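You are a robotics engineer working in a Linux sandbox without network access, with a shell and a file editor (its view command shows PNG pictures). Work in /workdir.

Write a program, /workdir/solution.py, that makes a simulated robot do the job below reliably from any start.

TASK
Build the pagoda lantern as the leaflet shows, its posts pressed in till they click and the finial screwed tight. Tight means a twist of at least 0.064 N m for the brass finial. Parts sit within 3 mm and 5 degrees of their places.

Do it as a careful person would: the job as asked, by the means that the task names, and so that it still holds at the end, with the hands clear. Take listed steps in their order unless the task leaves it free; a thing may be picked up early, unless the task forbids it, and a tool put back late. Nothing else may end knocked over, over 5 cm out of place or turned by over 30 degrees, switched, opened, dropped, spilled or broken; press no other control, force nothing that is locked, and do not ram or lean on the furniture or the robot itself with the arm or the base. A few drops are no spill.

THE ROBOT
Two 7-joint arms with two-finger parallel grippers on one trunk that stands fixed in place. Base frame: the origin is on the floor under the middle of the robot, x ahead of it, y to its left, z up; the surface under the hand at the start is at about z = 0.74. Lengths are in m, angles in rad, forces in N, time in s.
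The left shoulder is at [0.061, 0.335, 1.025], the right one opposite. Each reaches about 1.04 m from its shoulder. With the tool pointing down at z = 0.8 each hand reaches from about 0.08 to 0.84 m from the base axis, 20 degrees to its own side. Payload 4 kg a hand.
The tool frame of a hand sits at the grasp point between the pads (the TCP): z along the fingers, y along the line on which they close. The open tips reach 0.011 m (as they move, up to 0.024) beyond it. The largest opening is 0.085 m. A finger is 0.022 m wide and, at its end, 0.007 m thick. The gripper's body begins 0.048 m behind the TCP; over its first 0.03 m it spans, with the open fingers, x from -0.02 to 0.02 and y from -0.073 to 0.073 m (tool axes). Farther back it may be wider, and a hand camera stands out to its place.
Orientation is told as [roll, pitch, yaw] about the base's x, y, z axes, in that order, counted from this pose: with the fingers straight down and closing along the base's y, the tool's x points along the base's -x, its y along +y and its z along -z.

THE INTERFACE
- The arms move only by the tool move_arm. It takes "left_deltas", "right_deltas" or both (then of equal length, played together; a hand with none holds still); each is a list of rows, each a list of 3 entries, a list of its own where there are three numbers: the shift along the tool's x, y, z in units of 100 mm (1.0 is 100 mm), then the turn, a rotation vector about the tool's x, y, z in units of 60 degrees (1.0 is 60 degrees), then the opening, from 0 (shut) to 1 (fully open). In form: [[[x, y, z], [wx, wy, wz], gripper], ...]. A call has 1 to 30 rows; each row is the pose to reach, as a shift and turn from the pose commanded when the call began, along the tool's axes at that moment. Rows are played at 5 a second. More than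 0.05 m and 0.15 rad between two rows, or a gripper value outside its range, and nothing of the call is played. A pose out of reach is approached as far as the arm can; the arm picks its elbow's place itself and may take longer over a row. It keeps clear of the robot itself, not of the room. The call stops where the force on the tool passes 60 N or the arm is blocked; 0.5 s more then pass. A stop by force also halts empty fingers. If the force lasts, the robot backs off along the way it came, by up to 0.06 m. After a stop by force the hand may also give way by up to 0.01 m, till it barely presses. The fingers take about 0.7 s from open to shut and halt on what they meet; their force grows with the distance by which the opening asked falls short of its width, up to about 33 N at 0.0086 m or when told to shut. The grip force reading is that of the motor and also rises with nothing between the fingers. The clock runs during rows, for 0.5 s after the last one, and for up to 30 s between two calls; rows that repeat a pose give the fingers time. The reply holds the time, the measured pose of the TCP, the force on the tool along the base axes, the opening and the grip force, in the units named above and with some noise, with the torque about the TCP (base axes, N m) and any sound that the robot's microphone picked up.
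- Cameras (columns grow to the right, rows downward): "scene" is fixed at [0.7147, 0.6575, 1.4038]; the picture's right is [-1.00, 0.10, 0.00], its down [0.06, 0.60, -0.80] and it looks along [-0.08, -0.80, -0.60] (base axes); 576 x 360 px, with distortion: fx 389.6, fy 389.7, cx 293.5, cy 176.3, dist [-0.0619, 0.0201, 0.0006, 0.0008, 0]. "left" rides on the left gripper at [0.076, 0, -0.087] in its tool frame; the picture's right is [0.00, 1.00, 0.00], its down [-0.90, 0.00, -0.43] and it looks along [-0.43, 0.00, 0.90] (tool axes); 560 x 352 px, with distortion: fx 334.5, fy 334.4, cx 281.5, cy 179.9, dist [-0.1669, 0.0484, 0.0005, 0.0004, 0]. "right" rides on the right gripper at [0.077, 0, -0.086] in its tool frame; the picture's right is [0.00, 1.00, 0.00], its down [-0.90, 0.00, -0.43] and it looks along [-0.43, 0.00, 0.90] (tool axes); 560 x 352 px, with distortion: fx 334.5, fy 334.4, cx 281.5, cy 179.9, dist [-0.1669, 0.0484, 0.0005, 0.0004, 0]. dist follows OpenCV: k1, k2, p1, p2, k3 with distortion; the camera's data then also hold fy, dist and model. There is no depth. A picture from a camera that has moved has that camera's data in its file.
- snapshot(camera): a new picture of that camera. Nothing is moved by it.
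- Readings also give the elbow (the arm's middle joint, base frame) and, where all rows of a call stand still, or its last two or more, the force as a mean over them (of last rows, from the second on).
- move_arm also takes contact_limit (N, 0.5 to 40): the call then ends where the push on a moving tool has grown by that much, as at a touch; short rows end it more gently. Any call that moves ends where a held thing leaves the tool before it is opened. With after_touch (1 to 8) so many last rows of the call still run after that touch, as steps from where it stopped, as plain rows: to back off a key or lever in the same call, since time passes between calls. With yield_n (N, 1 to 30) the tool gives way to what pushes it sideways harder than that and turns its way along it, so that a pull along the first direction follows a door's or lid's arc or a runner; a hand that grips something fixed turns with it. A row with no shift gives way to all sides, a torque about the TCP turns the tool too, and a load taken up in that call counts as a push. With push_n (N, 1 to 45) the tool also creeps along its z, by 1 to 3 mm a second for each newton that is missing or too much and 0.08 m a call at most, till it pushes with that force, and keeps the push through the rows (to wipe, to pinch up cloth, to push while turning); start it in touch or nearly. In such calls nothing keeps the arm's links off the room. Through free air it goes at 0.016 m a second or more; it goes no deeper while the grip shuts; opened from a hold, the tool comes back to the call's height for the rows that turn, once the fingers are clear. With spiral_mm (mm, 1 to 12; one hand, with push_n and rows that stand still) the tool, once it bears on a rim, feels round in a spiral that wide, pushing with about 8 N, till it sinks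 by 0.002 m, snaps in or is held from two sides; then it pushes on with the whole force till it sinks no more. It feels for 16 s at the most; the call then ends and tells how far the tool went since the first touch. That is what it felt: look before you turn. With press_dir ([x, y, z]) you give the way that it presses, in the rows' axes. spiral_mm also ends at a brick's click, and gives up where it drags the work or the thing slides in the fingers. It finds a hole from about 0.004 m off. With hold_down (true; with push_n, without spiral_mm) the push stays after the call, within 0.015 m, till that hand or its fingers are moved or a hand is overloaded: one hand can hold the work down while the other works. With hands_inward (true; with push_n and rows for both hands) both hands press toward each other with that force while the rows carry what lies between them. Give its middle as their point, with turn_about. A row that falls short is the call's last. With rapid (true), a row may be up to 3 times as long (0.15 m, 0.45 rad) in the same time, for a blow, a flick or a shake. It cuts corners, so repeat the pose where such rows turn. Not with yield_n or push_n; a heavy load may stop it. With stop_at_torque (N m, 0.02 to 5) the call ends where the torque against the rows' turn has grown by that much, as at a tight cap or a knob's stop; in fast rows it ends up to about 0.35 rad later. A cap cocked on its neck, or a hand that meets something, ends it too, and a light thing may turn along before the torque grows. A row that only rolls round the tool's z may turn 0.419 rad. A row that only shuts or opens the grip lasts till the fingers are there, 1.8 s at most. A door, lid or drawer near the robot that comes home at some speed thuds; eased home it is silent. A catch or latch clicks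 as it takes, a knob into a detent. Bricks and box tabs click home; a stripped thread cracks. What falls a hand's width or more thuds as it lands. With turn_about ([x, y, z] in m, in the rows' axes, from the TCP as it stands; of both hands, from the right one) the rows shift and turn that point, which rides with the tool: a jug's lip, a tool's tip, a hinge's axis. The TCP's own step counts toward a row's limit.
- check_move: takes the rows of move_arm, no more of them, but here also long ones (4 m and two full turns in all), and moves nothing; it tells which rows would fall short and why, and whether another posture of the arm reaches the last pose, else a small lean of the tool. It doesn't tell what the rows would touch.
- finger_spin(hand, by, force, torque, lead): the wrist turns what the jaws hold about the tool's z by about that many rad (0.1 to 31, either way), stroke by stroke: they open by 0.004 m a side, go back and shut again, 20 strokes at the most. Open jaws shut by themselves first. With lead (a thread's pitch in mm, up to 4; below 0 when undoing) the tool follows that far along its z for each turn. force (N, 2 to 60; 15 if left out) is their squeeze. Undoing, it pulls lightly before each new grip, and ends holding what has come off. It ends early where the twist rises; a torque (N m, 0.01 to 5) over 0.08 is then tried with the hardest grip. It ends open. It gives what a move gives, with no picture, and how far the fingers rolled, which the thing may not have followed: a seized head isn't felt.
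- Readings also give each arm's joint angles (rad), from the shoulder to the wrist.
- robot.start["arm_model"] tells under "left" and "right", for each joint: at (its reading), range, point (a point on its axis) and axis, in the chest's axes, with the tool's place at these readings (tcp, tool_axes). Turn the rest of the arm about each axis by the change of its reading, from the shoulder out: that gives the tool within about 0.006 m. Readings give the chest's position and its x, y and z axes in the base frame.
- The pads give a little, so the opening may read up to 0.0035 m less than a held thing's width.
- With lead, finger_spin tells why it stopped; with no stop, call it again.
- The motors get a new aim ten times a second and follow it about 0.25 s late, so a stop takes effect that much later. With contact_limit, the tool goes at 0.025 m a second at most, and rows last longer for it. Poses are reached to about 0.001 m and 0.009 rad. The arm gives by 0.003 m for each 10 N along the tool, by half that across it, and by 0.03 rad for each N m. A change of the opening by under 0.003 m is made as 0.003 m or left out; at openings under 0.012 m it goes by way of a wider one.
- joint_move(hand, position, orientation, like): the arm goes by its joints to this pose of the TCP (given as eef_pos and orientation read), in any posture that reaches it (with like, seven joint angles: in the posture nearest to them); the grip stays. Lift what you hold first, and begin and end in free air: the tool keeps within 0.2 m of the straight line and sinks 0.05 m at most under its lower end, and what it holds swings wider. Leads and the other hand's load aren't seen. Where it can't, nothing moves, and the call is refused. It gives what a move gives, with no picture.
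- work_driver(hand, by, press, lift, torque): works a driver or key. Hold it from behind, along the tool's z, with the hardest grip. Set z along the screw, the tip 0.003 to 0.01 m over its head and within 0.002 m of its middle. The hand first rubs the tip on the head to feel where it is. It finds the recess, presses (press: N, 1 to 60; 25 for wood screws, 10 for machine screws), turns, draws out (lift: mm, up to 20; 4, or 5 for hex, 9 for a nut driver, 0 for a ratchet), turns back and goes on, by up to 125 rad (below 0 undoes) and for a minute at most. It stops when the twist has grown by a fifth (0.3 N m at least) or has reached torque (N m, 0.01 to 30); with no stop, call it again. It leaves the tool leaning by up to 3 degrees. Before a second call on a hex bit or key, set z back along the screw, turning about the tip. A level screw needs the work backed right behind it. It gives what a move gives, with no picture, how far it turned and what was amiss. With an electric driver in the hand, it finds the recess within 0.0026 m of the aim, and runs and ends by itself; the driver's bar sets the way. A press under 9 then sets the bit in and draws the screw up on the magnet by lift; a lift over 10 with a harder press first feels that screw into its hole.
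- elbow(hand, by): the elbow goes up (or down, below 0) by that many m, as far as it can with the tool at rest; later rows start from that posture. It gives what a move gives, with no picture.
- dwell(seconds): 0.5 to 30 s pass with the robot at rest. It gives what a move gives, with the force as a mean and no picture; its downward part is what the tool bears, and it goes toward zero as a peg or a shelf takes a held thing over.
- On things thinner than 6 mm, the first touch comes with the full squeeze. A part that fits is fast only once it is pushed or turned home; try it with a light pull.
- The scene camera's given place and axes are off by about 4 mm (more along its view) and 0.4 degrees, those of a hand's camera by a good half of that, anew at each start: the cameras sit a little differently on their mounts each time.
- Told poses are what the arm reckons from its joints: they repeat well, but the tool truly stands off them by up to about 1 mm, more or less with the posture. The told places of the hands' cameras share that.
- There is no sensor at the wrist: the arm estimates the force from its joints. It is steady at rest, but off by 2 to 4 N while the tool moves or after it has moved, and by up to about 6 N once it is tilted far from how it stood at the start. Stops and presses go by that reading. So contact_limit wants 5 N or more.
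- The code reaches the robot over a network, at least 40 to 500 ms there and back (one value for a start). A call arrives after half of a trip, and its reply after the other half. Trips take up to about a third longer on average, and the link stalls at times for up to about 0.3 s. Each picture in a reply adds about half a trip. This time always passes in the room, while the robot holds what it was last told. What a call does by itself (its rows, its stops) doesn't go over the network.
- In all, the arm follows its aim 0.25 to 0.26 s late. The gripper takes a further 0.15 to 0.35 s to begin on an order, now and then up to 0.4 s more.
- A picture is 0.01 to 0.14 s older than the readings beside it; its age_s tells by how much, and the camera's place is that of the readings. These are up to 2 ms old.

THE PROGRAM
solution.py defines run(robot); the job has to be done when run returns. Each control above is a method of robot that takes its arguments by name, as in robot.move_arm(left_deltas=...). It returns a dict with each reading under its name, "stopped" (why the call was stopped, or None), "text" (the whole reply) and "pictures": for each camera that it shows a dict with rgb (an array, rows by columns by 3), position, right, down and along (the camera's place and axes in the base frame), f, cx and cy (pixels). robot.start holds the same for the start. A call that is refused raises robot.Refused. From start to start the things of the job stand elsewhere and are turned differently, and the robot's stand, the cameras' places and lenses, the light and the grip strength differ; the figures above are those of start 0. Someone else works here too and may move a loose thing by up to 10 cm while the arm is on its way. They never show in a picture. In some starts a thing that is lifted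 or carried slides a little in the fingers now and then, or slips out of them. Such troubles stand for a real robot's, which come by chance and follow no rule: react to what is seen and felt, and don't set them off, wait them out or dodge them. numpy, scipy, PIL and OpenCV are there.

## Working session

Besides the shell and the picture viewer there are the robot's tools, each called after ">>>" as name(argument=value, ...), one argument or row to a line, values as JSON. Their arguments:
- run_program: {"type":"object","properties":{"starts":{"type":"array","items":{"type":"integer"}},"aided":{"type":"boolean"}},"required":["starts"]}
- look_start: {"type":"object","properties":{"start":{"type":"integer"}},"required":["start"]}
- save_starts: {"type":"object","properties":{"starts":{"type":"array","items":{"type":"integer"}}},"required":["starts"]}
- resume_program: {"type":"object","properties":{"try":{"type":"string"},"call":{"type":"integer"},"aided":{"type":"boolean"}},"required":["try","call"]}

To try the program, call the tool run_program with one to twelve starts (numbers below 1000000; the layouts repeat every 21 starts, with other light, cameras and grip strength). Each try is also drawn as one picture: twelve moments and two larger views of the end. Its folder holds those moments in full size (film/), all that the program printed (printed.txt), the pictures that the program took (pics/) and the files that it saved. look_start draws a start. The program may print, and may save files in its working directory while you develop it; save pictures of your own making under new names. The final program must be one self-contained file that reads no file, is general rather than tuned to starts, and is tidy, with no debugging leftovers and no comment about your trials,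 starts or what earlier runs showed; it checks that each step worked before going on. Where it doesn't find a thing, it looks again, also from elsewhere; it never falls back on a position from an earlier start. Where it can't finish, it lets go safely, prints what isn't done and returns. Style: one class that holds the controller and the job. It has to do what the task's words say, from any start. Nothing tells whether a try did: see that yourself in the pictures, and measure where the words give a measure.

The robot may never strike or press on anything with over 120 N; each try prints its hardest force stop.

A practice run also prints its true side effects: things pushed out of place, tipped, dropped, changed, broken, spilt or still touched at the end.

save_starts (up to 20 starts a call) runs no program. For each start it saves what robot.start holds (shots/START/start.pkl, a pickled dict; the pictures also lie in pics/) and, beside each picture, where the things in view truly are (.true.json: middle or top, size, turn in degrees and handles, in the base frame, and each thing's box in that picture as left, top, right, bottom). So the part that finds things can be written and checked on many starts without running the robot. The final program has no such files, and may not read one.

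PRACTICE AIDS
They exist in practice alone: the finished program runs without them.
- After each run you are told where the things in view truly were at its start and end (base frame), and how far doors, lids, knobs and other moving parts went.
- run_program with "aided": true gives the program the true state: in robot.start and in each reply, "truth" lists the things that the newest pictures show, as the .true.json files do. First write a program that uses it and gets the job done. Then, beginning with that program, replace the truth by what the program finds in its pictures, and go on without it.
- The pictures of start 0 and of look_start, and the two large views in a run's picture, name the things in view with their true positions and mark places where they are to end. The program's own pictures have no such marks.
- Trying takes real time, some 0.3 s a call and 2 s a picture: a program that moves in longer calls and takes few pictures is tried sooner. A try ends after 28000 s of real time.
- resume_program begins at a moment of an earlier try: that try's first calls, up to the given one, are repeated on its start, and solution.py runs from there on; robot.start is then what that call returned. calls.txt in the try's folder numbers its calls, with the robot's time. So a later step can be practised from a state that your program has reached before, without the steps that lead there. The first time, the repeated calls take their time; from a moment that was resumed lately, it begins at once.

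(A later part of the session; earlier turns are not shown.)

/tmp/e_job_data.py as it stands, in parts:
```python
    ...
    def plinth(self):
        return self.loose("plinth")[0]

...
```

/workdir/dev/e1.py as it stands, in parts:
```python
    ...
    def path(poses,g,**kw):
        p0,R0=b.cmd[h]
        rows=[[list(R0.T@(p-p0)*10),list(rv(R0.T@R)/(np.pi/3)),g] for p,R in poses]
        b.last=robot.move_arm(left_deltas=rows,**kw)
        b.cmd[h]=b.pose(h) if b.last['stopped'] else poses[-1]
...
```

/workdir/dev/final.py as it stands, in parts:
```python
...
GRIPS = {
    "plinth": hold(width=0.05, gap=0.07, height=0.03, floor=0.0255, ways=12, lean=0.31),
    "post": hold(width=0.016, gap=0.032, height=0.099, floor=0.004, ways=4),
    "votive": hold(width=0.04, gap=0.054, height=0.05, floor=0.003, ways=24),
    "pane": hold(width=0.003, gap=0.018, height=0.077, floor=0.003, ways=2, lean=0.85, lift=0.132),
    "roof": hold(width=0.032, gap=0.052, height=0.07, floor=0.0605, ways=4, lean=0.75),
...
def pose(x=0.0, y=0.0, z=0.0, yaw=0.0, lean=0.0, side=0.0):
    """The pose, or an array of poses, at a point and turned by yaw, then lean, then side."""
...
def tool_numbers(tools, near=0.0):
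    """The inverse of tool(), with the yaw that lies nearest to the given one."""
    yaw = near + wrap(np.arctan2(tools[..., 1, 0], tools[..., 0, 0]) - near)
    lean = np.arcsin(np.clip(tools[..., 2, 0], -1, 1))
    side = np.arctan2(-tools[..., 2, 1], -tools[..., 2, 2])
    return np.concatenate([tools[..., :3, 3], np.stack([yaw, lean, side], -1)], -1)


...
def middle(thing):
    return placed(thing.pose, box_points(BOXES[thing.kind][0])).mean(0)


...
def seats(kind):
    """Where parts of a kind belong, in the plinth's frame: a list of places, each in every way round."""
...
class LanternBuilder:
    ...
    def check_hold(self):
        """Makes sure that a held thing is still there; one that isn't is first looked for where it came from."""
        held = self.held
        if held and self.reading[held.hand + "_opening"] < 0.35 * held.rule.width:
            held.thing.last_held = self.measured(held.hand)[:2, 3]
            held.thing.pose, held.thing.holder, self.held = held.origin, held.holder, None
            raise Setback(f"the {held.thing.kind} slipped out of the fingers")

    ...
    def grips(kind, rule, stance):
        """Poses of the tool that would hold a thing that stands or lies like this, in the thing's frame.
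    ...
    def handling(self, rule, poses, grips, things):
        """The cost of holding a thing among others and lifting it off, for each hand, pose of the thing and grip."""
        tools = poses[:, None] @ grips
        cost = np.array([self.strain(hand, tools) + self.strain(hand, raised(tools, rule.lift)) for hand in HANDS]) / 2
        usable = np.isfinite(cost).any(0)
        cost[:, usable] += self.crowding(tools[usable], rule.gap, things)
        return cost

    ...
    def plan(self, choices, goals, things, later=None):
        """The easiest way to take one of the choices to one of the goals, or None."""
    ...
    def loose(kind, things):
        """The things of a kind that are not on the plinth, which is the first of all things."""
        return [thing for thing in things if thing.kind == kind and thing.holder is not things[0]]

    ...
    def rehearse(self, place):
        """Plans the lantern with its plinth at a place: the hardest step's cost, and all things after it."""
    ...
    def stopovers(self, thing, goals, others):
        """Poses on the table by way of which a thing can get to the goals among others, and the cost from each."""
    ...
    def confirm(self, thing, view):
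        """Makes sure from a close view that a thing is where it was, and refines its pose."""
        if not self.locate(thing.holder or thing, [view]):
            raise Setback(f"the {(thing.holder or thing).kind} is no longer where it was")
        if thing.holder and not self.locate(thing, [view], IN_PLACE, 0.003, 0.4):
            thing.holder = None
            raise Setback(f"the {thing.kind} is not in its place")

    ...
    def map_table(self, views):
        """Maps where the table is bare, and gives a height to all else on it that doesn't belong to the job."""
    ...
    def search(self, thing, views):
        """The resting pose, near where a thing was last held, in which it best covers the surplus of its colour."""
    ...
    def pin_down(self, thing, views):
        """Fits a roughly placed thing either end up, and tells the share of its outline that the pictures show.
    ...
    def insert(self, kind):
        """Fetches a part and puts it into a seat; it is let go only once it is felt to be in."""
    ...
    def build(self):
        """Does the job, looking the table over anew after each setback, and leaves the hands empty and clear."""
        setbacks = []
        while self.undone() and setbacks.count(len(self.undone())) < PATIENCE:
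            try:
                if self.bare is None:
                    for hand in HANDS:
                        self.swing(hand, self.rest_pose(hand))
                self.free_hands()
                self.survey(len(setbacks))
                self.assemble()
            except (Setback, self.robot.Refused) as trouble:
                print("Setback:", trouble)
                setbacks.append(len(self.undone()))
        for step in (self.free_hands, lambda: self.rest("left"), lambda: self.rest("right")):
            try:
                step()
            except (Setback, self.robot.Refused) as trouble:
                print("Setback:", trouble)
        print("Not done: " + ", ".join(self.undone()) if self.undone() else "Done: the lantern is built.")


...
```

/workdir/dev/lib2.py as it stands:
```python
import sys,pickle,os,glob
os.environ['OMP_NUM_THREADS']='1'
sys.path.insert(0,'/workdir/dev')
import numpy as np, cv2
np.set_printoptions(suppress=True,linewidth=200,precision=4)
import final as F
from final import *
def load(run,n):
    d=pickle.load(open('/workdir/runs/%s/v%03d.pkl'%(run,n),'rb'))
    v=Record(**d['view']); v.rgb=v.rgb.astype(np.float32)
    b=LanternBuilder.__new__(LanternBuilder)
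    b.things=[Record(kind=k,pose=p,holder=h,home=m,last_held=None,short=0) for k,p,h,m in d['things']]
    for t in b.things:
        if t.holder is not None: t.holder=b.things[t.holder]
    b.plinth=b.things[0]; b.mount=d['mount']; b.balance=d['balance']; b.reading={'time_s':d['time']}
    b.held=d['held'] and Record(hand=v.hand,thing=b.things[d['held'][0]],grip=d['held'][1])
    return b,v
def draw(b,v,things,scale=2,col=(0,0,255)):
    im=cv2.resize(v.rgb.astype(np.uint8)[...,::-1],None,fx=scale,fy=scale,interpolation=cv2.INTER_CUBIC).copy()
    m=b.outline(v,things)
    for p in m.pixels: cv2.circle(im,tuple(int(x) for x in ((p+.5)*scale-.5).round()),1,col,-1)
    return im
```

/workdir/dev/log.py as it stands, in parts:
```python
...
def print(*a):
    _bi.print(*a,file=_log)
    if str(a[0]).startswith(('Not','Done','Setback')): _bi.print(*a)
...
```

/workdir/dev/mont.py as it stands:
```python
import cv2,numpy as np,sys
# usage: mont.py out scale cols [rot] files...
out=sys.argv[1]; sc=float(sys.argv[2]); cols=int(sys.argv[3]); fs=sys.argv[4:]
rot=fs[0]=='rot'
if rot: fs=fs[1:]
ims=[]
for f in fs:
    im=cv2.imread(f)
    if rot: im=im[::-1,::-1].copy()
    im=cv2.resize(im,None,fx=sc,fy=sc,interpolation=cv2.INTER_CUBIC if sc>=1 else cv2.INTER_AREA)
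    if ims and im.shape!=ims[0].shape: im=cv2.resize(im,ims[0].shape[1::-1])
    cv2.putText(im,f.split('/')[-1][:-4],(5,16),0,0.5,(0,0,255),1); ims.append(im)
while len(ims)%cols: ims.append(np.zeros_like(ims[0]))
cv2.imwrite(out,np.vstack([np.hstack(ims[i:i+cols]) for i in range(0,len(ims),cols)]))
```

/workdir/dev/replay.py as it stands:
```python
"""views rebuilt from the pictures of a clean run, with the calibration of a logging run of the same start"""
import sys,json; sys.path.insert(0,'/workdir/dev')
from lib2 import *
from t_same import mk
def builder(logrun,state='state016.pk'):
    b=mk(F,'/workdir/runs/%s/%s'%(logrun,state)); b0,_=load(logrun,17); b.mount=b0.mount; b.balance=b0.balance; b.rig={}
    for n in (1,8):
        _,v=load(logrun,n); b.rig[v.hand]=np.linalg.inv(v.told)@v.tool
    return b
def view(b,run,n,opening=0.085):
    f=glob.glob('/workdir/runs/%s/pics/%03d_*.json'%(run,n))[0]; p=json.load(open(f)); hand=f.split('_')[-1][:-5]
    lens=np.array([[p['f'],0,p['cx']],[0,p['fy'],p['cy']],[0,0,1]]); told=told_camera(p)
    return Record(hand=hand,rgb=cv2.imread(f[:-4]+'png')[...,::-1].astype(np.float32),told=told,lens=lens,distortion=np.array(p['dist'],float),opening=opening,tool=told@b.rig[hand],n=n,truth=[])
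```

```bash
cd /workdir; P=runs/051_start175/pics; python3 dev/mont.py view/a.png 1 3 $P/{102,106,109}_left.png; cat > /tmp/t3.py <<'EOF'
import sys; sys.path.insert(0,'/workdir/dev')
from replay import *
import time
s,over,close='175',(68,70,73,75,79,81,83,86),(90,92,95,97)
for lh in ((0.75,0.15),(0.7,0.1),(0.62,0.0),(0.56,-0.04),(0.79,0.24)):
    b=builder('052_start'+s); run='051_start'+s
    fin=b.loose('finial',b.things)[0]; fin.last_held=np.array(lh)
    V=[view(b,run,n) for n in over]; C=[view(b,run,n) for n in close]
    fin.pose=b.search(fin,V); print(lh,b.pin_down(fin,V),b.pin_down(fin,V+C),middle(fin),fin.pose[:3,2])
    b.map_table(V)
    later=[t for t in b.rehearse(b.plinth.pose)[1] if t.kind!='finial']
    so,cost=b.stopovers(fin,b.plinth.pose@seats('finial')[0],later)
    w=b.plan([fin],so,later,cost); n=b.plan([fin],so,b.things,cost)
    print(len(so),'waiting',w and round(w.cost,1),'now',n and (round(n.cost,1),n.hand,tool_numbers(fin.pose@n.grip),tool_numbers(so[n.goal]@n.grip)))
    g=b.grips('finial',GRIPS['finial'],fin.pose); T=fin.pose@g; c=b.handling(GRIPS['finial'],fin.pose[None],g,[t for t in b.things if t is not fin])
    for t,cc in zip(T,c[0,0]): print('   ',tool_numbers(t),cc)
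    break
EOF
python3 /tmp/t3.py
```

```text
(0.75, 0.15) 0.9017341040462428 0.9313186813186813 [0.7713 0.1661 0.7529] [-0.734   0.3619 -0.5747]
341 waiting None now (np.float64(15.5), 'left', array([ 0.7672,  0.1681,  0.7671, -0.4581,  0.383 , -0.    ]), array([ 0.5495,  0.0845,  0.7671, -0.7854, -0.33  ,  0.    ]))
    [ 0.7759  0.1639  0.7669  2.999   0.9776 -0.257 ] inf
    [ 0.7758  0.1639  0.7629  2.6835  1.0002 -0.    ] inf
    [0.7758 0.1638 0.7669 2.3679 0.9776 0.257 ] inf
    [ 0.774   0.1648  0.7667 -0.4581 -0.617  -0.    ] inf
    [ 0.7742  0.1652  0.7705 -0.6581 -0.6027 -0.1734] inf
    [ 0.7738  0.1644  0.7705 -0.2582 -0.6027  0.1734] inf
    [ 0.7734  0.1651  0.767  -0.4581 -0.517  -0.    ] inf
    [ 0.7736  0.1656  0.7709 -0.6384 -0.5041 -0.163 ] inf
    [ 0.7731  0.1645  0.7709 -0.2779 -0.5041  0.163 ] inf
    [ 0.7727  0.1654  0.7671 -0.4581 -0.417  -0.    ] inf
    [ 0.7731  0.166   0.771  -0.6208 -0.4054 -0.1553] inf
    [ 0.7724  0.1647  0.771  -0.2955 -0.4054  0.1553] inf
    [ 0.7721  0.1657  0.7669 -0.4581 -0.317  -0.    ] inf
    [ 0.7725  0.1664  0.7708 -0.6046 -0.3065 -0.1496] inf
    [ 0.7717  0.165   0.7708 -0.3117 -0.3065  0.1496] inf
    [ 0.7714  0.1661  0.7665 -0.4581 -0.217  -0.    ] inf
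    [ 0.7718  0.1669  0.7703 -0.5894 -0.2076 -0.1457] inf
    [ 0.771   0.1652  0.7703 -0.3269 -0.2076  0.1457] inf
    [ 0.7707  0.1664  0.7658 -0.4581 -0.117   0.    ] inf
    [ 0.7712  0.1673  0.7696 -0.5748 -0.1086 -0.1434] inf
    [ 0.7702  0.1655  0.7696 -0.3415 -0.1086  0.1434] inf
    [ 0.7699  0.1668  0.7649 -0.4581 -0.017  -0.    ] inf
    [ 0.7705  0.1677  0.7687 -0.5605 -0.0097 -0.1426] inf
    [ 0.7695  0.1657  0.7687 -0.3558 -0.0097  0.1426] inf
    [ 0.7692  0.1671  0.7655 -0.4581  0.083   0.    ] 2.675112750703088
    [ 0.7698  0.1682  0.7695 -0.5463  0.0893 -0.1432] inf
    [ 0.7688  0.166   0.7695 -0.37    0.0893  0.1432] 4.457573906756555
    [ 0.7685  0.1675  0.7663 -0.4581  0.183  -0.    ] 2.0212652682505117
    [ 0.7691  0.1686  0.7702 -0.5318  0.1883 -0.1452] 4.280287703998984
    [ 0.768   0.1663  0.7702 -0.3845  0.1883  0.1452] 4.043919747534547
    [ 0.7678  0.1678  0.7668 -0.4581  0.283  -0.    ] 2.0532313692827917
    [ 0.7685  0.169   0.7707 -0.5167  0.2872 -0.1487] inf
    [ 0.7673  0.1666  0.7707 -0.3996  0.2872  0.1487] inf
    [ 0.7672  0.1681  0.7671 -0.4581  0.383  -0.    ] 2.3661291164187843
    [ 0.7678  0.1693  0.7709 -0.5007  0.3861 -0.154 ] inf
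    [ 0.7666  0.1669  0.7709 -0.4155  0.3861  0.154 ] inf
    [ 0.7665  0.1685  0.7671 -0.4581  0.483  -0.    ] inf
    [ 0.7672  0.1697  0.7709 -0.4834  0.4848 -0.1613] inf
    [ 0.766   0.1672  0.7709 -0.4328  0.4848  0.1613] inf
    [ 0.7659  0.1688  0.7668 -0.4581  0.583  -0.    ] inf
    [ 0.7666  0.17    0.7706 -0.4642  0.5834 -0.1711] inf
    [ 0.7653  0.1675  0.7706 -0.4521  0.5834  0.1711] inf
    [ 0.7653  0.169   0.7663 -0.4581  0.683  -0.    ] inf
    [ 0.766   0.1703  0.7701 -0.4423  0.6819 -0.1841] inf
    [ 0.7648  0.1678  0.7701 -0.4739  0.6819  0.1841] inf
    [ 0.7648  0.1693  0.7655 -0.4581  0.783  -0.    ] inf
    [ 0.7654  0.1705  0.7693 -0.4166  0.78   -0.2013] inf
    [ 0.7642  0.1681  0.7693 -0.4997  0.78    0.2013] inf
    [ 0.7643  0.1695  0.7645 -0.4581  0.883  -0.    ] inf
    [ 0.765   0.1707  0.7683 -0.3854  0.8778 -0.2243] inf
    [ 0.7638  0.1683  0.7683 -0.5309  0.8778  0.2243] inf
    [ 0.7639  0.1698  0.7632 -0.4581  0.983  -0.    ] inf
    [ 0.7645  0.1709  0.767  -0.3458  0.9749 -0.256 ] inf
    [ 0.7634  0.1686  0.767  -0.5705  0.9749  0.256 ] inf
    [ 0.7653  0.1675  0.7706  2.6895 -0.5834 -0.1711] inf
    [ 0.7659  0.1688  0.7668  2.6835 -0.583  -0.    ] inf
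    [ 0.7666  0.17    0.7706  2.6774 -0.5834  0.1711] inf
    [ 0.766   0.1672  0.7709  2.7088 -0.4848 -0.1613] inf
    [ 0.7665  0.1685  0.7671  2.6835 -0.483  -0.    ] inf
    [ 0.7672  0.1697  0.7709  2.6582 -0.4848  0.1613] inf
    [ 0.7666  0.1669  0.7709  2.7261 -0.3861 -0.154 ] inf
    [ 0.7672  0.1681  0.7671  2.6835 -0.383  -0.    ] inf
    [ 0.7678  0.1693  0.7709  2.6409 -0.3861  0.154 ] inf
    [ 0.7673  0.1666  0.7707  2.742  -0.2872 -0.1487] inf
    [ 0.7678  0.1678  0.7668  2.6835 -0.283  -0.    ] inf
    [ 0.7685  0.169   0.7707  2.6249 -0.2872  0.1487] inf
    [ 0.768   0.1663  0.7702  2.7571 -0.1883 -0.1452] inf
    [ 0.7685  0.1675  0.7663  2.6835 -0.183  -0.    ] inf
    [ 0.7691  0.1686  0.7702  2.6098 -0.1883  0.1452] inf
    [ 0.7688  0.166   0.7695  2.7716 -0.0893 -0.1432] inf
    [ 0.7692  0.1671  0.7655  2.6835 -0.083  -0.    ] inf
    [ 0.7698  0.1682  0.7695  2.5953 -0.0893  0.1432] inf
    [ 0.7695  0.1657  0.7687  2.7858  0.0097 -0.1426] inf
    [ 0.7699  0.1668  0.7649  2.6835  0.017  -0.    ] inf
    [0.7705 0.1677 0.7687 2.5811 0.0097 0.1426] inf
    [ 0.7702  0.1655  0.7696  2.8001  0.1086 -0.1434] inf
    [ 0.7707  0.1664  0.7658  2.6835  0.117  -0.    ] inf
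    [0.7712 0.1673 0.7696 2.5668 0.1086 0.1434] inf
    [ 0.771   0.1652  0.7703  2.8147  0.2076 -0.1457] inf
    [ 0.7714  0.1661  0.7665  2.6835  0.217  -0.    ] inf
    [0.7718 0.1669 0.7703 2.5522 0.2076 0.1457] inf
    [ 0.7717  0.165   0.7708  2.8299  0.3065 -0.1496] inf
    [ 0.7721  0.1657  0.7669  2.6835  0.317  -0.    ] inf
    [0.7725 0.1664 0.7708 2.537  0.3065 0.1496] inf
    [ 0.7724  0.1647  0.771   2.8461  0.4054 -0.1553] inf
    [ 0.7727  0.1654  0.7671  2.6835  0.417  -0.    ] inf
    [0.7731 0.166  0.771  2.5208 0.4054 0.1553] inf
    [ 0.7731  0.1645  0.7709  2.8637  0.5041 -0.163 ] inf
    [ 0.7734  0.1651  0.767   2.6835  0.517  -0.    ] inf
    [0.7736 0.1656 0.7709 2.5032 0.5041 0.163 ] inf
    [ 0.7738  0.1644  0.7705  2.8834  0.6027 -0.1734] inf
    [ 0.774   0.1648  0.7667  2.6835  0.617  -0.    ] inf
    [0.7742 0.1652 0.7705 2.4835 0.6027 0.1734] inf
    [ 0.7744  0.1642  0.77    2.9059  0.7011 -0.1871] inf
    [ 0.7745  0.1645  0.766   2.6835  0.717  -0.    ] inf
    [0.7747 0.1648 0.77   2.461  0.7011 0.1871] inf
    [ 0.775   0.1641  0.7691  2.9326  0.7992 -0.2052] inf
    [ 0.775   0.1643  0.7652  2.6835  0.817  -0.    ] inf
    [0.7751 0.1644 0.7691 2.4344 0.7992 0.2052] inf
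    [ 0.7755  0.164   0.768   2.9652  0.8968 -0.2297] inf
    [ 0.7755  0.164   0.7641  2.6835  0.917  -0.    ] inf
    [0.7755 0.1641 0.768  2.4018 0.8968 0.2297] inf
```

View /workdir/view/a.png

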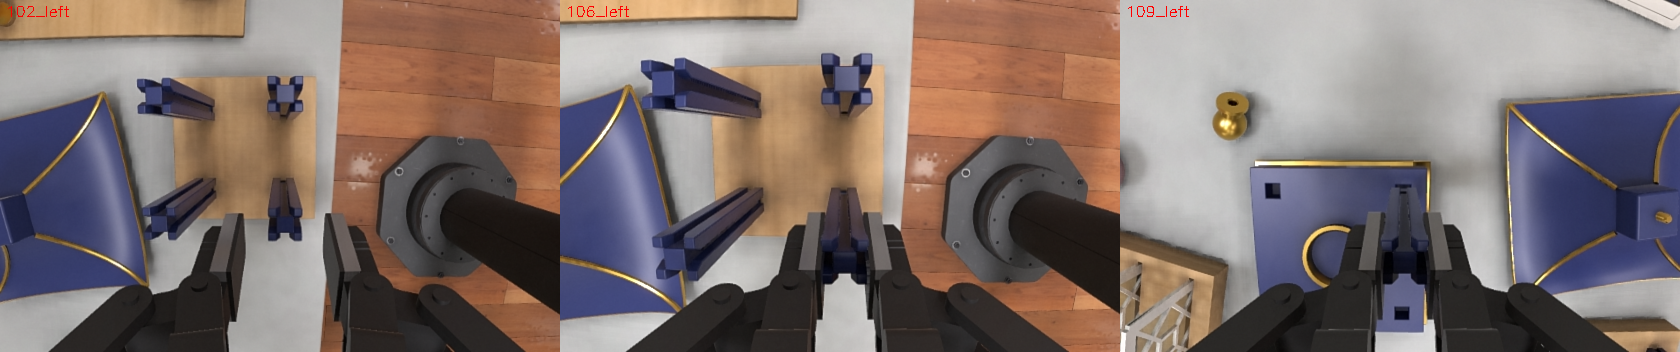

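```bash
cd /workdir; P=runs/051_start181/pics; python3 dev/mont.py view/a.png 1.5 2 $P/{195,199,201,211}_right.png; grep -n "take pane\|lower pane\|aim_at" runs/052_start181/log.txt | head; ls runs/052_start181/state*
```

```text
76: 366.5 take pane right True cost 0.5 [0.59, 0.07, 0.819, -0.068, 0.2, -0.0] op 0.0033 cpu 47
80: 384.5 lower pane short 0.4 [0.645, -0.109, 0.837, 1.533, 0.201, -0.002]
86: 399.4 take pane right True cost -0.6 [0.594, 0.12, 0.819, -0.067, 0.2, -0.0] op 0.0033 cpu 50
92: 416.1 lower pane short 1.0 [0.592, -0.155, 0.838, -0.041, 0.203, 0.005]
98: 429.8 take pane right True cost -0.9 [0.591, 0.02, 0.819, -0.067, -0.1, -0.0] op 0.0033 cpu 52
102: 443.4 lower pane short 0.5 [0.598, -0.055, 0.837, -0.037, -0.096, 0.004]
108: 467.4 take pane left True cost -1.7 [0.597, 0.17, 0.819, -0.066, 0.1, -0.0] op 0.0033 cpu 54
112: 482.2 lower pane short 0.8 [0.546, -0.1, 0.837, -1.61, 0.103, -0.004]
runs/052_start181/state016.pk
runs/052_start181/state068.pk
```

View /workdir/view/a.png

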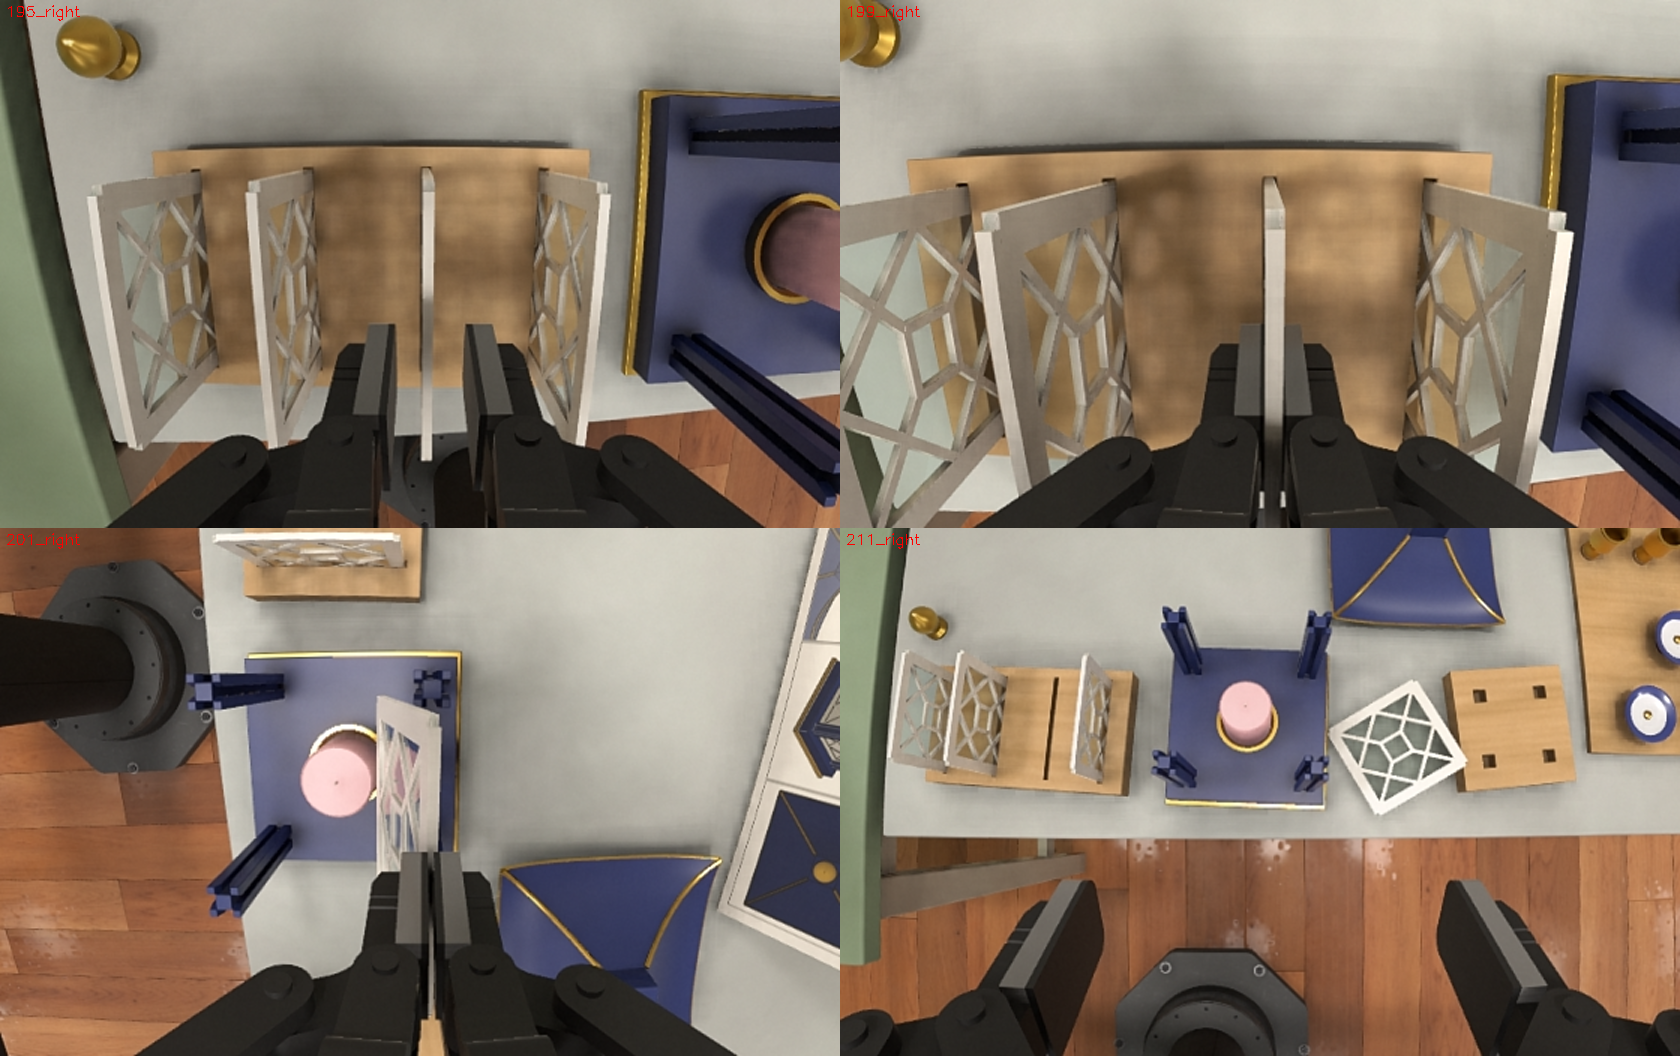

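```bash
cd /workdir; for d in runs/0{20,22,23,24,26,27,28,29,30,31,35,36,37,38,42,44,50,51,52}_*; do [ -f $d/printed.txt ] || continue; if grep -q EMULATED $d/log.txt 2>/dev/null; then continue; fi; echo "$(basename $d) | $(grep -h 'Setback\|Done\|Not done' $d/printed.txt | sed 's/Setback: //; s/out of the fingers//; s/is no longer where it was/moved/; s/: the lantern is built.//' | uniq -c | sed 's/^ *//; s/^1 //' | tr '\n' ';' | cut -c 1-170)"; done | grep -v "| Done;$" ; ls -d runs/0{20,22,23,24,26,27,28,29,30,31,35,36,37,38,42,44,50,51,52}_* 2>/dev/null | wc -l; grep -c regrip_pane runs/0{35,50,52}_*/log.txt | grep -v ":0"
```

```text
020_start11 | the post slipped ;Done;
020_start12 | 2 the votive slipped ;Done;
020_start13 | the votive moved;Done;
020_start3 | the pane slipped ;Done;
020_start8 | 2 the post slipped ;12 the hands can't bring the post to its place;Not done: roof, votive, finial, post, pane, pane, pane, pane;
022_start10 | 
022_start11 | Setback the left hand was stopped on its way;Setback the pane moved;
022_start12 | 
022_start13 | 
022_start24 | 
022_start29 | 
022_start3 | 
022_start32 | 
022_start8 | 
023_start16 | 2 the pane slipped ;the roof slipped ;Done;
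023_start37 | something is in the way of the votive;Done;
023_start39 | the finial slipped ;the pane slipped ;the pane is not in its place;Done;
023_start40 | 2 the votive slipped ;Done;
026_start54 | the post slipped ;the pane slipped ;6 the pane is not to be seen;Not done: roof, finial, pane;
026_start55 | the votive slipped ;Done;
026_start56 | 2 the finial is not to be seen;7 the hands can't bring the pane to its place;Not done: roof, finial, pane;
026_start60 | the finial moved;the finial slipped ;the finial moved;Done;
026_start65 | the post slipped ;the plinth moved;Done;
026_start66 | the fingers missed the roof;Done;
027_start67 | the post slipped ;the pane slipped ;Done;
027_start68 | the finial slipped ;Done;
027_start71 | the post doesn't go into its place;Done;
027_start72 | the finial moved;Done;
027_start78 | the post slipped ;the votive slipped ;Done;
028_start69 | 
028_start70 | 
028_start74 | 
028_start76 | 
029_start69 | the post is not in its place;3 the post is not to be seen;3 the post moved;Not done: roof, votive, finial, post, post, post, pane, pane, pane, pane;
029_start70 | the finial slipped ;the post is not in its place;the plinth moved;the post slipped ;the post doesn't go into its place;the post is not in its place;6 the post is not to b
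029_start74 | the post doesn't go into its place;the left hand was stopped on its way;
030_start69 | 
030_start70 | the post slipped ;6 the hands can't bring the post to its place;Not done: roof, votive, finial, post, post, post, post, pane, pane, pane, pane;
030_start74 | 
031_start79 | the votive slipped ;Done;
031_start84 | the votive moved;Done;
031_start86 | the pane doesn't go into its place;Done;
031_start91 | the pane slipped ;6 the pane is not to be seen;Not done: roof, finial, pane, pane, pane;
031_start92 | the votive slipped ;the votive moved;Done;
035_start126 | the pane slipped ;Done;
035_start131 | the post slipped ;the finial slipped ;the left hand was stopped on its way;Done;
035_start132 | the post slipped ;the pane slipped ;Done;
035_start135 | the finial moved;Done;
035_start136 | the pane is not in its place;Done;
035_start137 | the finial slipped ;Done;
036_start133 | Setback end of experiment;
037_start11 | the finial slipped ;Done;
038_start138 | the finial moved;Done;
038_start139 | the finial slipped ;Done;
038_start140 | the finial slipped ;the fingers missed the finial;the finial slipped ;Done;
038_start145 | the post slipped ;the finial moved;Done;
038_start147 | the finial slipped ;6 the hands can't bring the finial to its place;Not done: finial;
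038_start149 | the finial slipped ;Done;
042_start140 | the post slipped ;the plinth moved;the pane slipped ;6 the pane is not to be seen;Not done: roof, finial, pane, pane;
042_start147 | the votive slipped ;Done;
044_start150 | the post slipped ;Done;
044_start151 | the pane slipped ;6 the pane is not to be seen;Not done: roof, finial, pane, pane;
044_start156 | the finial moved;Done;
044_start158 | the finial slipped ;Done;
044_start159 | the right hand was stopped on its way;the votive slipped ;Done;
044_start160 | the votive moved;Done;
050_start162 | the roof slipped ;Done;
050_start164 | the finial slipped ;Done;
050_start166 | the post slipped ;Done;
050_start167 | the pane slipped ;Done;
050_start173 | the finial doesn't come tight;Done;
051_start174 | the post slipped ;6 the post moved;Not done: roof, votive, finial, post, post, pane, pane, pane, pane;
051_start175 | the finial slipped ;7 the hands can't bring the finial to its place;Not done: finial;
051_start176 | the finial moved;Done;
051_start177 | the finial moved;Done;
051_start179 | the pane is not in its place;the finial slipped ;Done;
051_start180 | the votive slipped ;the hands can't bring the votive to its place;the left hand was stopped on its way;the pane is not in its place;Done;
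051_start181 | the pane slipped ;6 the pane is not to be seen;Not done: roof, finial, pane, pane, pane, pane;
051_start182 | the votive slipped ;Done;
051_start184 | the left hand was stopped on its way;Done;
051_start185 | the finial slipped ;7 the hands can't bring the finial to its place;Not done: finial;
052_start175 | 2 the finial slipped ;Done;
052_start181 | the finial moved;Done;
052_start185 | the finial slipped ;Done;
158
runs/035_start132/log.txt:2
runs/035_start135/log.txt:1
```

```bash
cd /workdir; for r in 035_start132 035_start135 031_start86 031_start91 026_start54; do echo == $r; grep -n -B9 -A3 "regrip_pane\|pane slipped\|pane doesn't" runs/$r/log.txt | cut -c 1-150 | head -48; done
```

```text
== 035_start132
118- 468.8 push 6 F [-0.1, -1.2, 6.2]
119- 479.9 call move_arm ['the left tool went since the first touch: [-0.0017, 0.0038, -0.0238]', 'stopped in row 3 (left hand): it sank and bears aga
120- 479.9 push 6 F [-2.0, 0.4, -0.7]
121- 481.2 descend short 77.7 off [-2.1 -3.9]
122- 482.7 descend short 76.3 off [-2.2 -3.9]
123- 482.7 lower pane short 76.3 [0.585, 0.134, 0.914, -1.629, 0.178, -0.009]
124- 491.2 descend short -0.2 off [ 0.7 -0.6]
125- 492.6 push 6 F [-0.9, 0.4, 6.3]
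126- 506.6   fit v52 pane q 1.00 d [ 0.6 -2.3 -0. ] err [ 0.8  0.3 -0.2] tilt 0
127: 506.6 regrip_pane op 0.0033
128- 509.9   fit v53 pane q 0.35 d [ 0.6 -2.9 -0.9] err [-10.8  -3.2 -40.6] tilt 0
129- 509.9   fit v53 pane q 0.32 d [-6.7  0.8 -0.8] err [  8.3   0.3 -40.3] tilt 0
130- 509.9   fit v53 pane q 0.97 d [0.1 0.  0. ] err [1.2 0.2 0.5] tilt 0
--
132- 524.6 descend short 0.0 off [-0.3  0.2]
133- 524.6 lower pane short 0.0 [0.585, 0.133, 0.837, -1.622, 0.092, 0.001]
134- 528.0   fit v54 plinth q 0.85 d [-0.7 -0.3  0. ] err [0.9 0.3 0.5] tilt 0
135- 528.0   fit v54 pane q 1.00 d [ 0.2  1.2 -0. ] err [ 1.1  0.8 -0. ] tilt 0
136- 533.7   fit v55 pane block q 0.93 d [-0.1  0.3  0. ] err [ 1.6  1.  -0. ] tilt 0
137- 533.7   fit v55 pane q 0.88 d [-0.6 -0.1  0. ] err [ 0.5  0.9 -0. ] tilt 0
138- 540.7   fit v56 pane q 0.86 d [ 1.3 -0.8  0. ] err [2.2 0.4 0.5] tilt 0
139- 540.7 take pane left True cost -1.9 [0.59, 0.303, 0.819, 0.022, 0.1, 0.0] op 0.0033 cpu 86
140- 543.0 call move_arm ['stopped in row 6 (left hand): the held thing left the tool; the commanded pose is now the measured one']
141:Setback: the pane slipped out of the fingers
142- 577.8   fit v64 plinth q 0.71 d [0.4 0.2 0. ] err [1.3 0.5 0.5] tilt 0
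143- 577.8   fit v64 roof q 0.64 d [0.1 0.2 0. ] err [ 0.3 -1.8  0.5] tilt 0
144- 577.8   fit v64 post block q 0.72 d [-1.4 -2.9  0. ] err [ 0.5 -2.1 -0. ] tilt 0
--
158- 614.0 push 6 F [-0.5, -0.7, 6.3]
159- 621.4 call move_arm ['the left tool went since the first touch: [-0.0053, -0.002, -0.0242]', 'stopped in row 3 (left hand): it sank and bears aga
160- 621.4 push 6 F [-0.9, 0.3, 1.1]
161- 622.7 descend short 80.9 off [ 2.3 -1.7]
162- 624.0 descend short 80.6 off [ 2.3 -1.8]
163- 624.0 lower pane short 80.6 [0.626, 0.077, 0.917, -0.044, 0.189, -0.005]
164- 632.5 descend short 0.6 off [1.5 0.5]
165- 633.9 push 6 F [-0.7, 0.2, 4.1]
166- 647.2   fit v68 pane q 0.87 d [ 1.5  1.  -0. ] err [2.4 1.  3.5] tilt 0
167: 647.2 regrip_pane op 0.0033
168- 650.5   fit v69 pane q 0.31 d [-0.4 -0.5 -0.3] err [  2.9 -11.6 -38.4] tilt 0
169- 650.5   fit v69 pane q 0.37 d [-0.6 -5.5 -1.1] err [  3.    8.4 -38.9] tilt 0
170- 650.5   fit v69 pane q 0.91 d [-0.3  0.1 -0. ] err [2.5 0.8 3.3] tilt 0
== 035_start135
102- 414.2   fit v43 plinth q 0.77 d [-0.   0.8 -0. ] err [1.1 0.7 0.5] tilt 0
103- 418.8 descend short 104.9 off [0.3 0.2]
104- 420.4 push 6 F [2.2, 1.1, 6.6]
105- 426.0 call move_arm ['the left tool went since the first touch: [-0.0057, 0.0009, -0.0069]', 'stopped in row 3 (left hand): it sank and bears aga
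106- 426.0 push 6 F [0.5, 0.4, 0.6]
107- 426.0 lower pane short 98.0 [0.577, -0.046, 0.935, -0.14, 0.199, -0.019]
108- 435.8 descend short 0.2 off [ 0.5 -0.4]
109- 437.0 push 6 F [0.2, 0.2, 5.6]
110- 450.9   fit v44 pane q 0.97 d [ 1.7  1.2 -0. ] err [ 2.1  0.6 -0. ] tilt 0
111: 450.9 regrip_pane op 0.0032
112- 453.9   fit v45 pane q 0.56 d [ 2.5 -5.8 -1.7] err [  7.6   8.9 -41.5] tilt 0
113- 453.9   fit v45 pane q 0.24 d [-0.9  2.4  0. ] err [  0.4  -9.  -40.2] tilt 0
114- 453.9   fit v45 pane q 1.00 d [-0.3  0.1  0. ] err [2.2 0.8 0.2] tilt 0
== 031_start86
143- 506.9 descend short 84.9 off [-0.8  0.8]
144- 508.1 descend short 84.9 off [-0.5  1. ]
145- 509.3 descend short 84.5 off [-0.5  1.2]
146- 509.3 lower pane short 84.5 [0.605, -0.023, 0.921, -1.494, 0.093, 0.002]
147- 511.9   fit v50 plinth q 0.85 d [0.8 0.2 0. ] err [0.2 1.4 0.5] tilt 0
148- 517.7 descend short 74.2 off [-1.2  0.3]
149- 518.8 descend short 74.1 off [-1.1  0.2]
150- 520.2 descend short 66.4 off [-1. -0.]
151- 520.2 lower pane short 66.4 [0.606, -0.023, 0.903, -1.498, 0.103, -0.004]
152:Setback: the pane doesn't go into its place
153- 532.7 descend short -5.3 off [ 5.6 -1.8]
154- 532.7 lower pane short -5.3 [0.615, 0.261, 0.788, 0.078, 0.107, 0.001]
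155- 570.3   fit v58 plinth q 0.80 d [ 0.7 -1.   0. ] err [-0.   0.4  0.5] tilt 0
== 031_start91
98- 453.7   fit v41 pane q 0.76 d [ 0.6 -0.9 -0. ] err [-0.4 -0.8  0.2] tilt 0
99- 453.7 take pane left True cost -0.9 [0.597, 0.249, 0.819, -0.143, 0.1, -0.0] op 0.0032 cpu 83
100- 458.5   fit v42 plinth q 0.81 d [-0.2 -0.   0. ] err [-0.5  0.2  0.5] tilt 0
101- 468.6 descend short 75.7 off [-0.1  3. ]
102- 470.3 descend short 71.9 off [1.3 3.9]
103- 472.0 descend short 62.4 off [1.9 7.2]
104- 472.0 lower pane short 62.4 [0.681, 0.026, 0.898, 0.079, 0.103, 0.008]
105- 474.8   fit v43 plinth q 0.82 d [ 0.1 -0.2  0. ] err [-0.4  1.   0.5] tilt 0
106- 484.5 call move_arm ['stopped in row 18 (left hand): the held thing left the tool; the commanded pose is now the measured one']
107:Setback: the pane slipped out of the fingers
108- 521.3   fit v51 plinth q 0.70 d [ 0.6 -0.5  0. ] err [0.2 0.5 0.5] tilt 0
109- 521.3   fit v51 roof q 0.85 d [-0.4 -0.5  0. ] err [-0.3  0.3  0.5] tilt 0
110- 521.3   fit v51 post block q 0.79 d [-0.8 -0.6  0. ] err [ 0.5  0.4 -0. ] tilt 0
== 026_start54
133- 533.0 lower pane short 43.8 [0.647, 0.07, 0.898, 0.086, 0.197, 0.014]
134- 535.5   fit v61 plinth q 0.70 d [-0.1 -0.4 -0. ] err [ 0.9 -0.   0.5] tilt 0
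135- 544.9 descend short 56.9 off [-0.5  3. ]
136- 546.5 descend short 51.2 off [1.2 4.6]
137- 548.0 descend short 46.6 off [1.5 7. ]
138- 548.0 lower pane short 46.6 [0.647, 0.069, 0.9, 0.086, 0.199, 0.007]
139- 550.5   fit v62 plinth q 0.74 d [ 0.2 -0.1  0. ] err [ 1.1 -0.2  0.5] tilt 0
140- 557.8 descend short 53.2 off [0.3 3.8]
141- 559.2 call move_arm ['heard: thud']
142:Setback: the pane slipped out of the fingers
143- 594.5   fit v70 plinth q 0.84 d [-0.3 -0.4  0. ] err [ 0.8 -0.5  0.5] tilt 0
144- 594.5   fit v70 roof q 0.85 d [0.  0.3 0. ] err [-0.2 -1.1  0.5] tilt 0
145- 594.5   fit v70 post block q 0.92 d [0.2 0.4 0. ] err [ 0.6 -0.9 -0. ] tilt 0
```

```bash
cd /workdir; ls -d runs/03[2-4]* runs/04[3-9]*; ls runs/044_start151/pics | grep png | tr '\n' ' ' | cut -c 500-900; echo; cat dev/t_askew3.py | head -40
```

```text
runs/032_start91
runs/033_start54
runs/034_start109
runs/034_start112
runs/034_start113
runs/034_start119
runs/043_start140
runs/044_start150
runs/044_start151
runs/044_start152
runs/044_start153
runs/044_start154
runs/044_start155
runs/044_start156
runs/044_start157
runs/044_start158
runs/044_start159
runs/044_start160
runs/044_start161
runs/045_start151
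runs/046_start151
runs/047_start151
runs/048_start151
runs/049_start151
.png 186_left.png 204_left.png 208_left.png 211_left.png 216_left.png 219_left.png 224_left.png 226_left.png 247_left.png 250_left.png 262_left.png 271_left.png 274_left.png 278_left.png 280_left.png 290_left.png 292_left.png 296_left.png 298_left.png 322_left.png 324_left.png 326_left.png 328_left.png 331_right.png 333_right.png 335_right.png 337_right.png 340_right.png 342_right.png 344_right.png

import sys,re; sys.path.insert(0,'/workdir/dev')
from lib2 import *
from multiprocessing import Pool
def job(run):
    out=[]
    log=open('/workdir/runs/%s/log.txt'%run).read().split('\n')
    for i,l in enumerate(log):
        if re.search(r' take pane \w+ True',l) and 'fit v' in log[i-1]:
            n=int(re.search(r'fit v(\d+)',log[i-1]).group(1))
            try: b,v=load(run,n); b2,v2=load(run,n+1)
            except Exception: continue
            if not b2.held or not getattr(v2,'truth',None): continue
            b.gauge(v); p=b2.held.thing
            start=v2.told@np.linalg.inv(v.told)@b.held.thing.pose
            ts=[x for x in v2.truth if x['name']=='fretwork pane']
            if not ts: continue
            t=max(ts,key=lambda x:x['centre'][2]); p.pose=start; dz=(middle(p)[2]-t['centre'][2])*1e3; qs=[]
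            for slack in (IN_PLACE,FLAT_ON_PADS):
                p.pose=start; qs.append(b2.fit(p,[v2],slack,0.003))
            out.append((run,n,dz,t['tilt'],*qs,*(np.linalg.inv(start)@p.pose)[:2,3]*1e3))
    return out
runs=sorted(d.split('/')[-1] for p in sys.argv[1:] for d in glob.glob('/workdir/runs/%s_start*'%p) if os.path.exists(d+'/log.txt'))
R=[r for o in Pool(8).map(job,runs) for r in o]
ok=np.array([r[4:] for r in R if r[2]<12 and r[3]<4]); print(len(ok))
for k,name in enumerate(('free','fixed')): print(name,np.percentile(ok[:,k],[0,1,2,5,10,25,50]).round(2))
print('shift at aim, rms x y',np.sqrt((ok[:,2:]**2).mean(0)),abs(ok[:,2:]).max(0))
for r in R:
    if not(r[2]<12 and r[3]<4) or min(r[4:6])<0.58: print(r[0],r[1],'dz %.0f tilt %d free %.2f fixed %.2f'%r[2:6])
```

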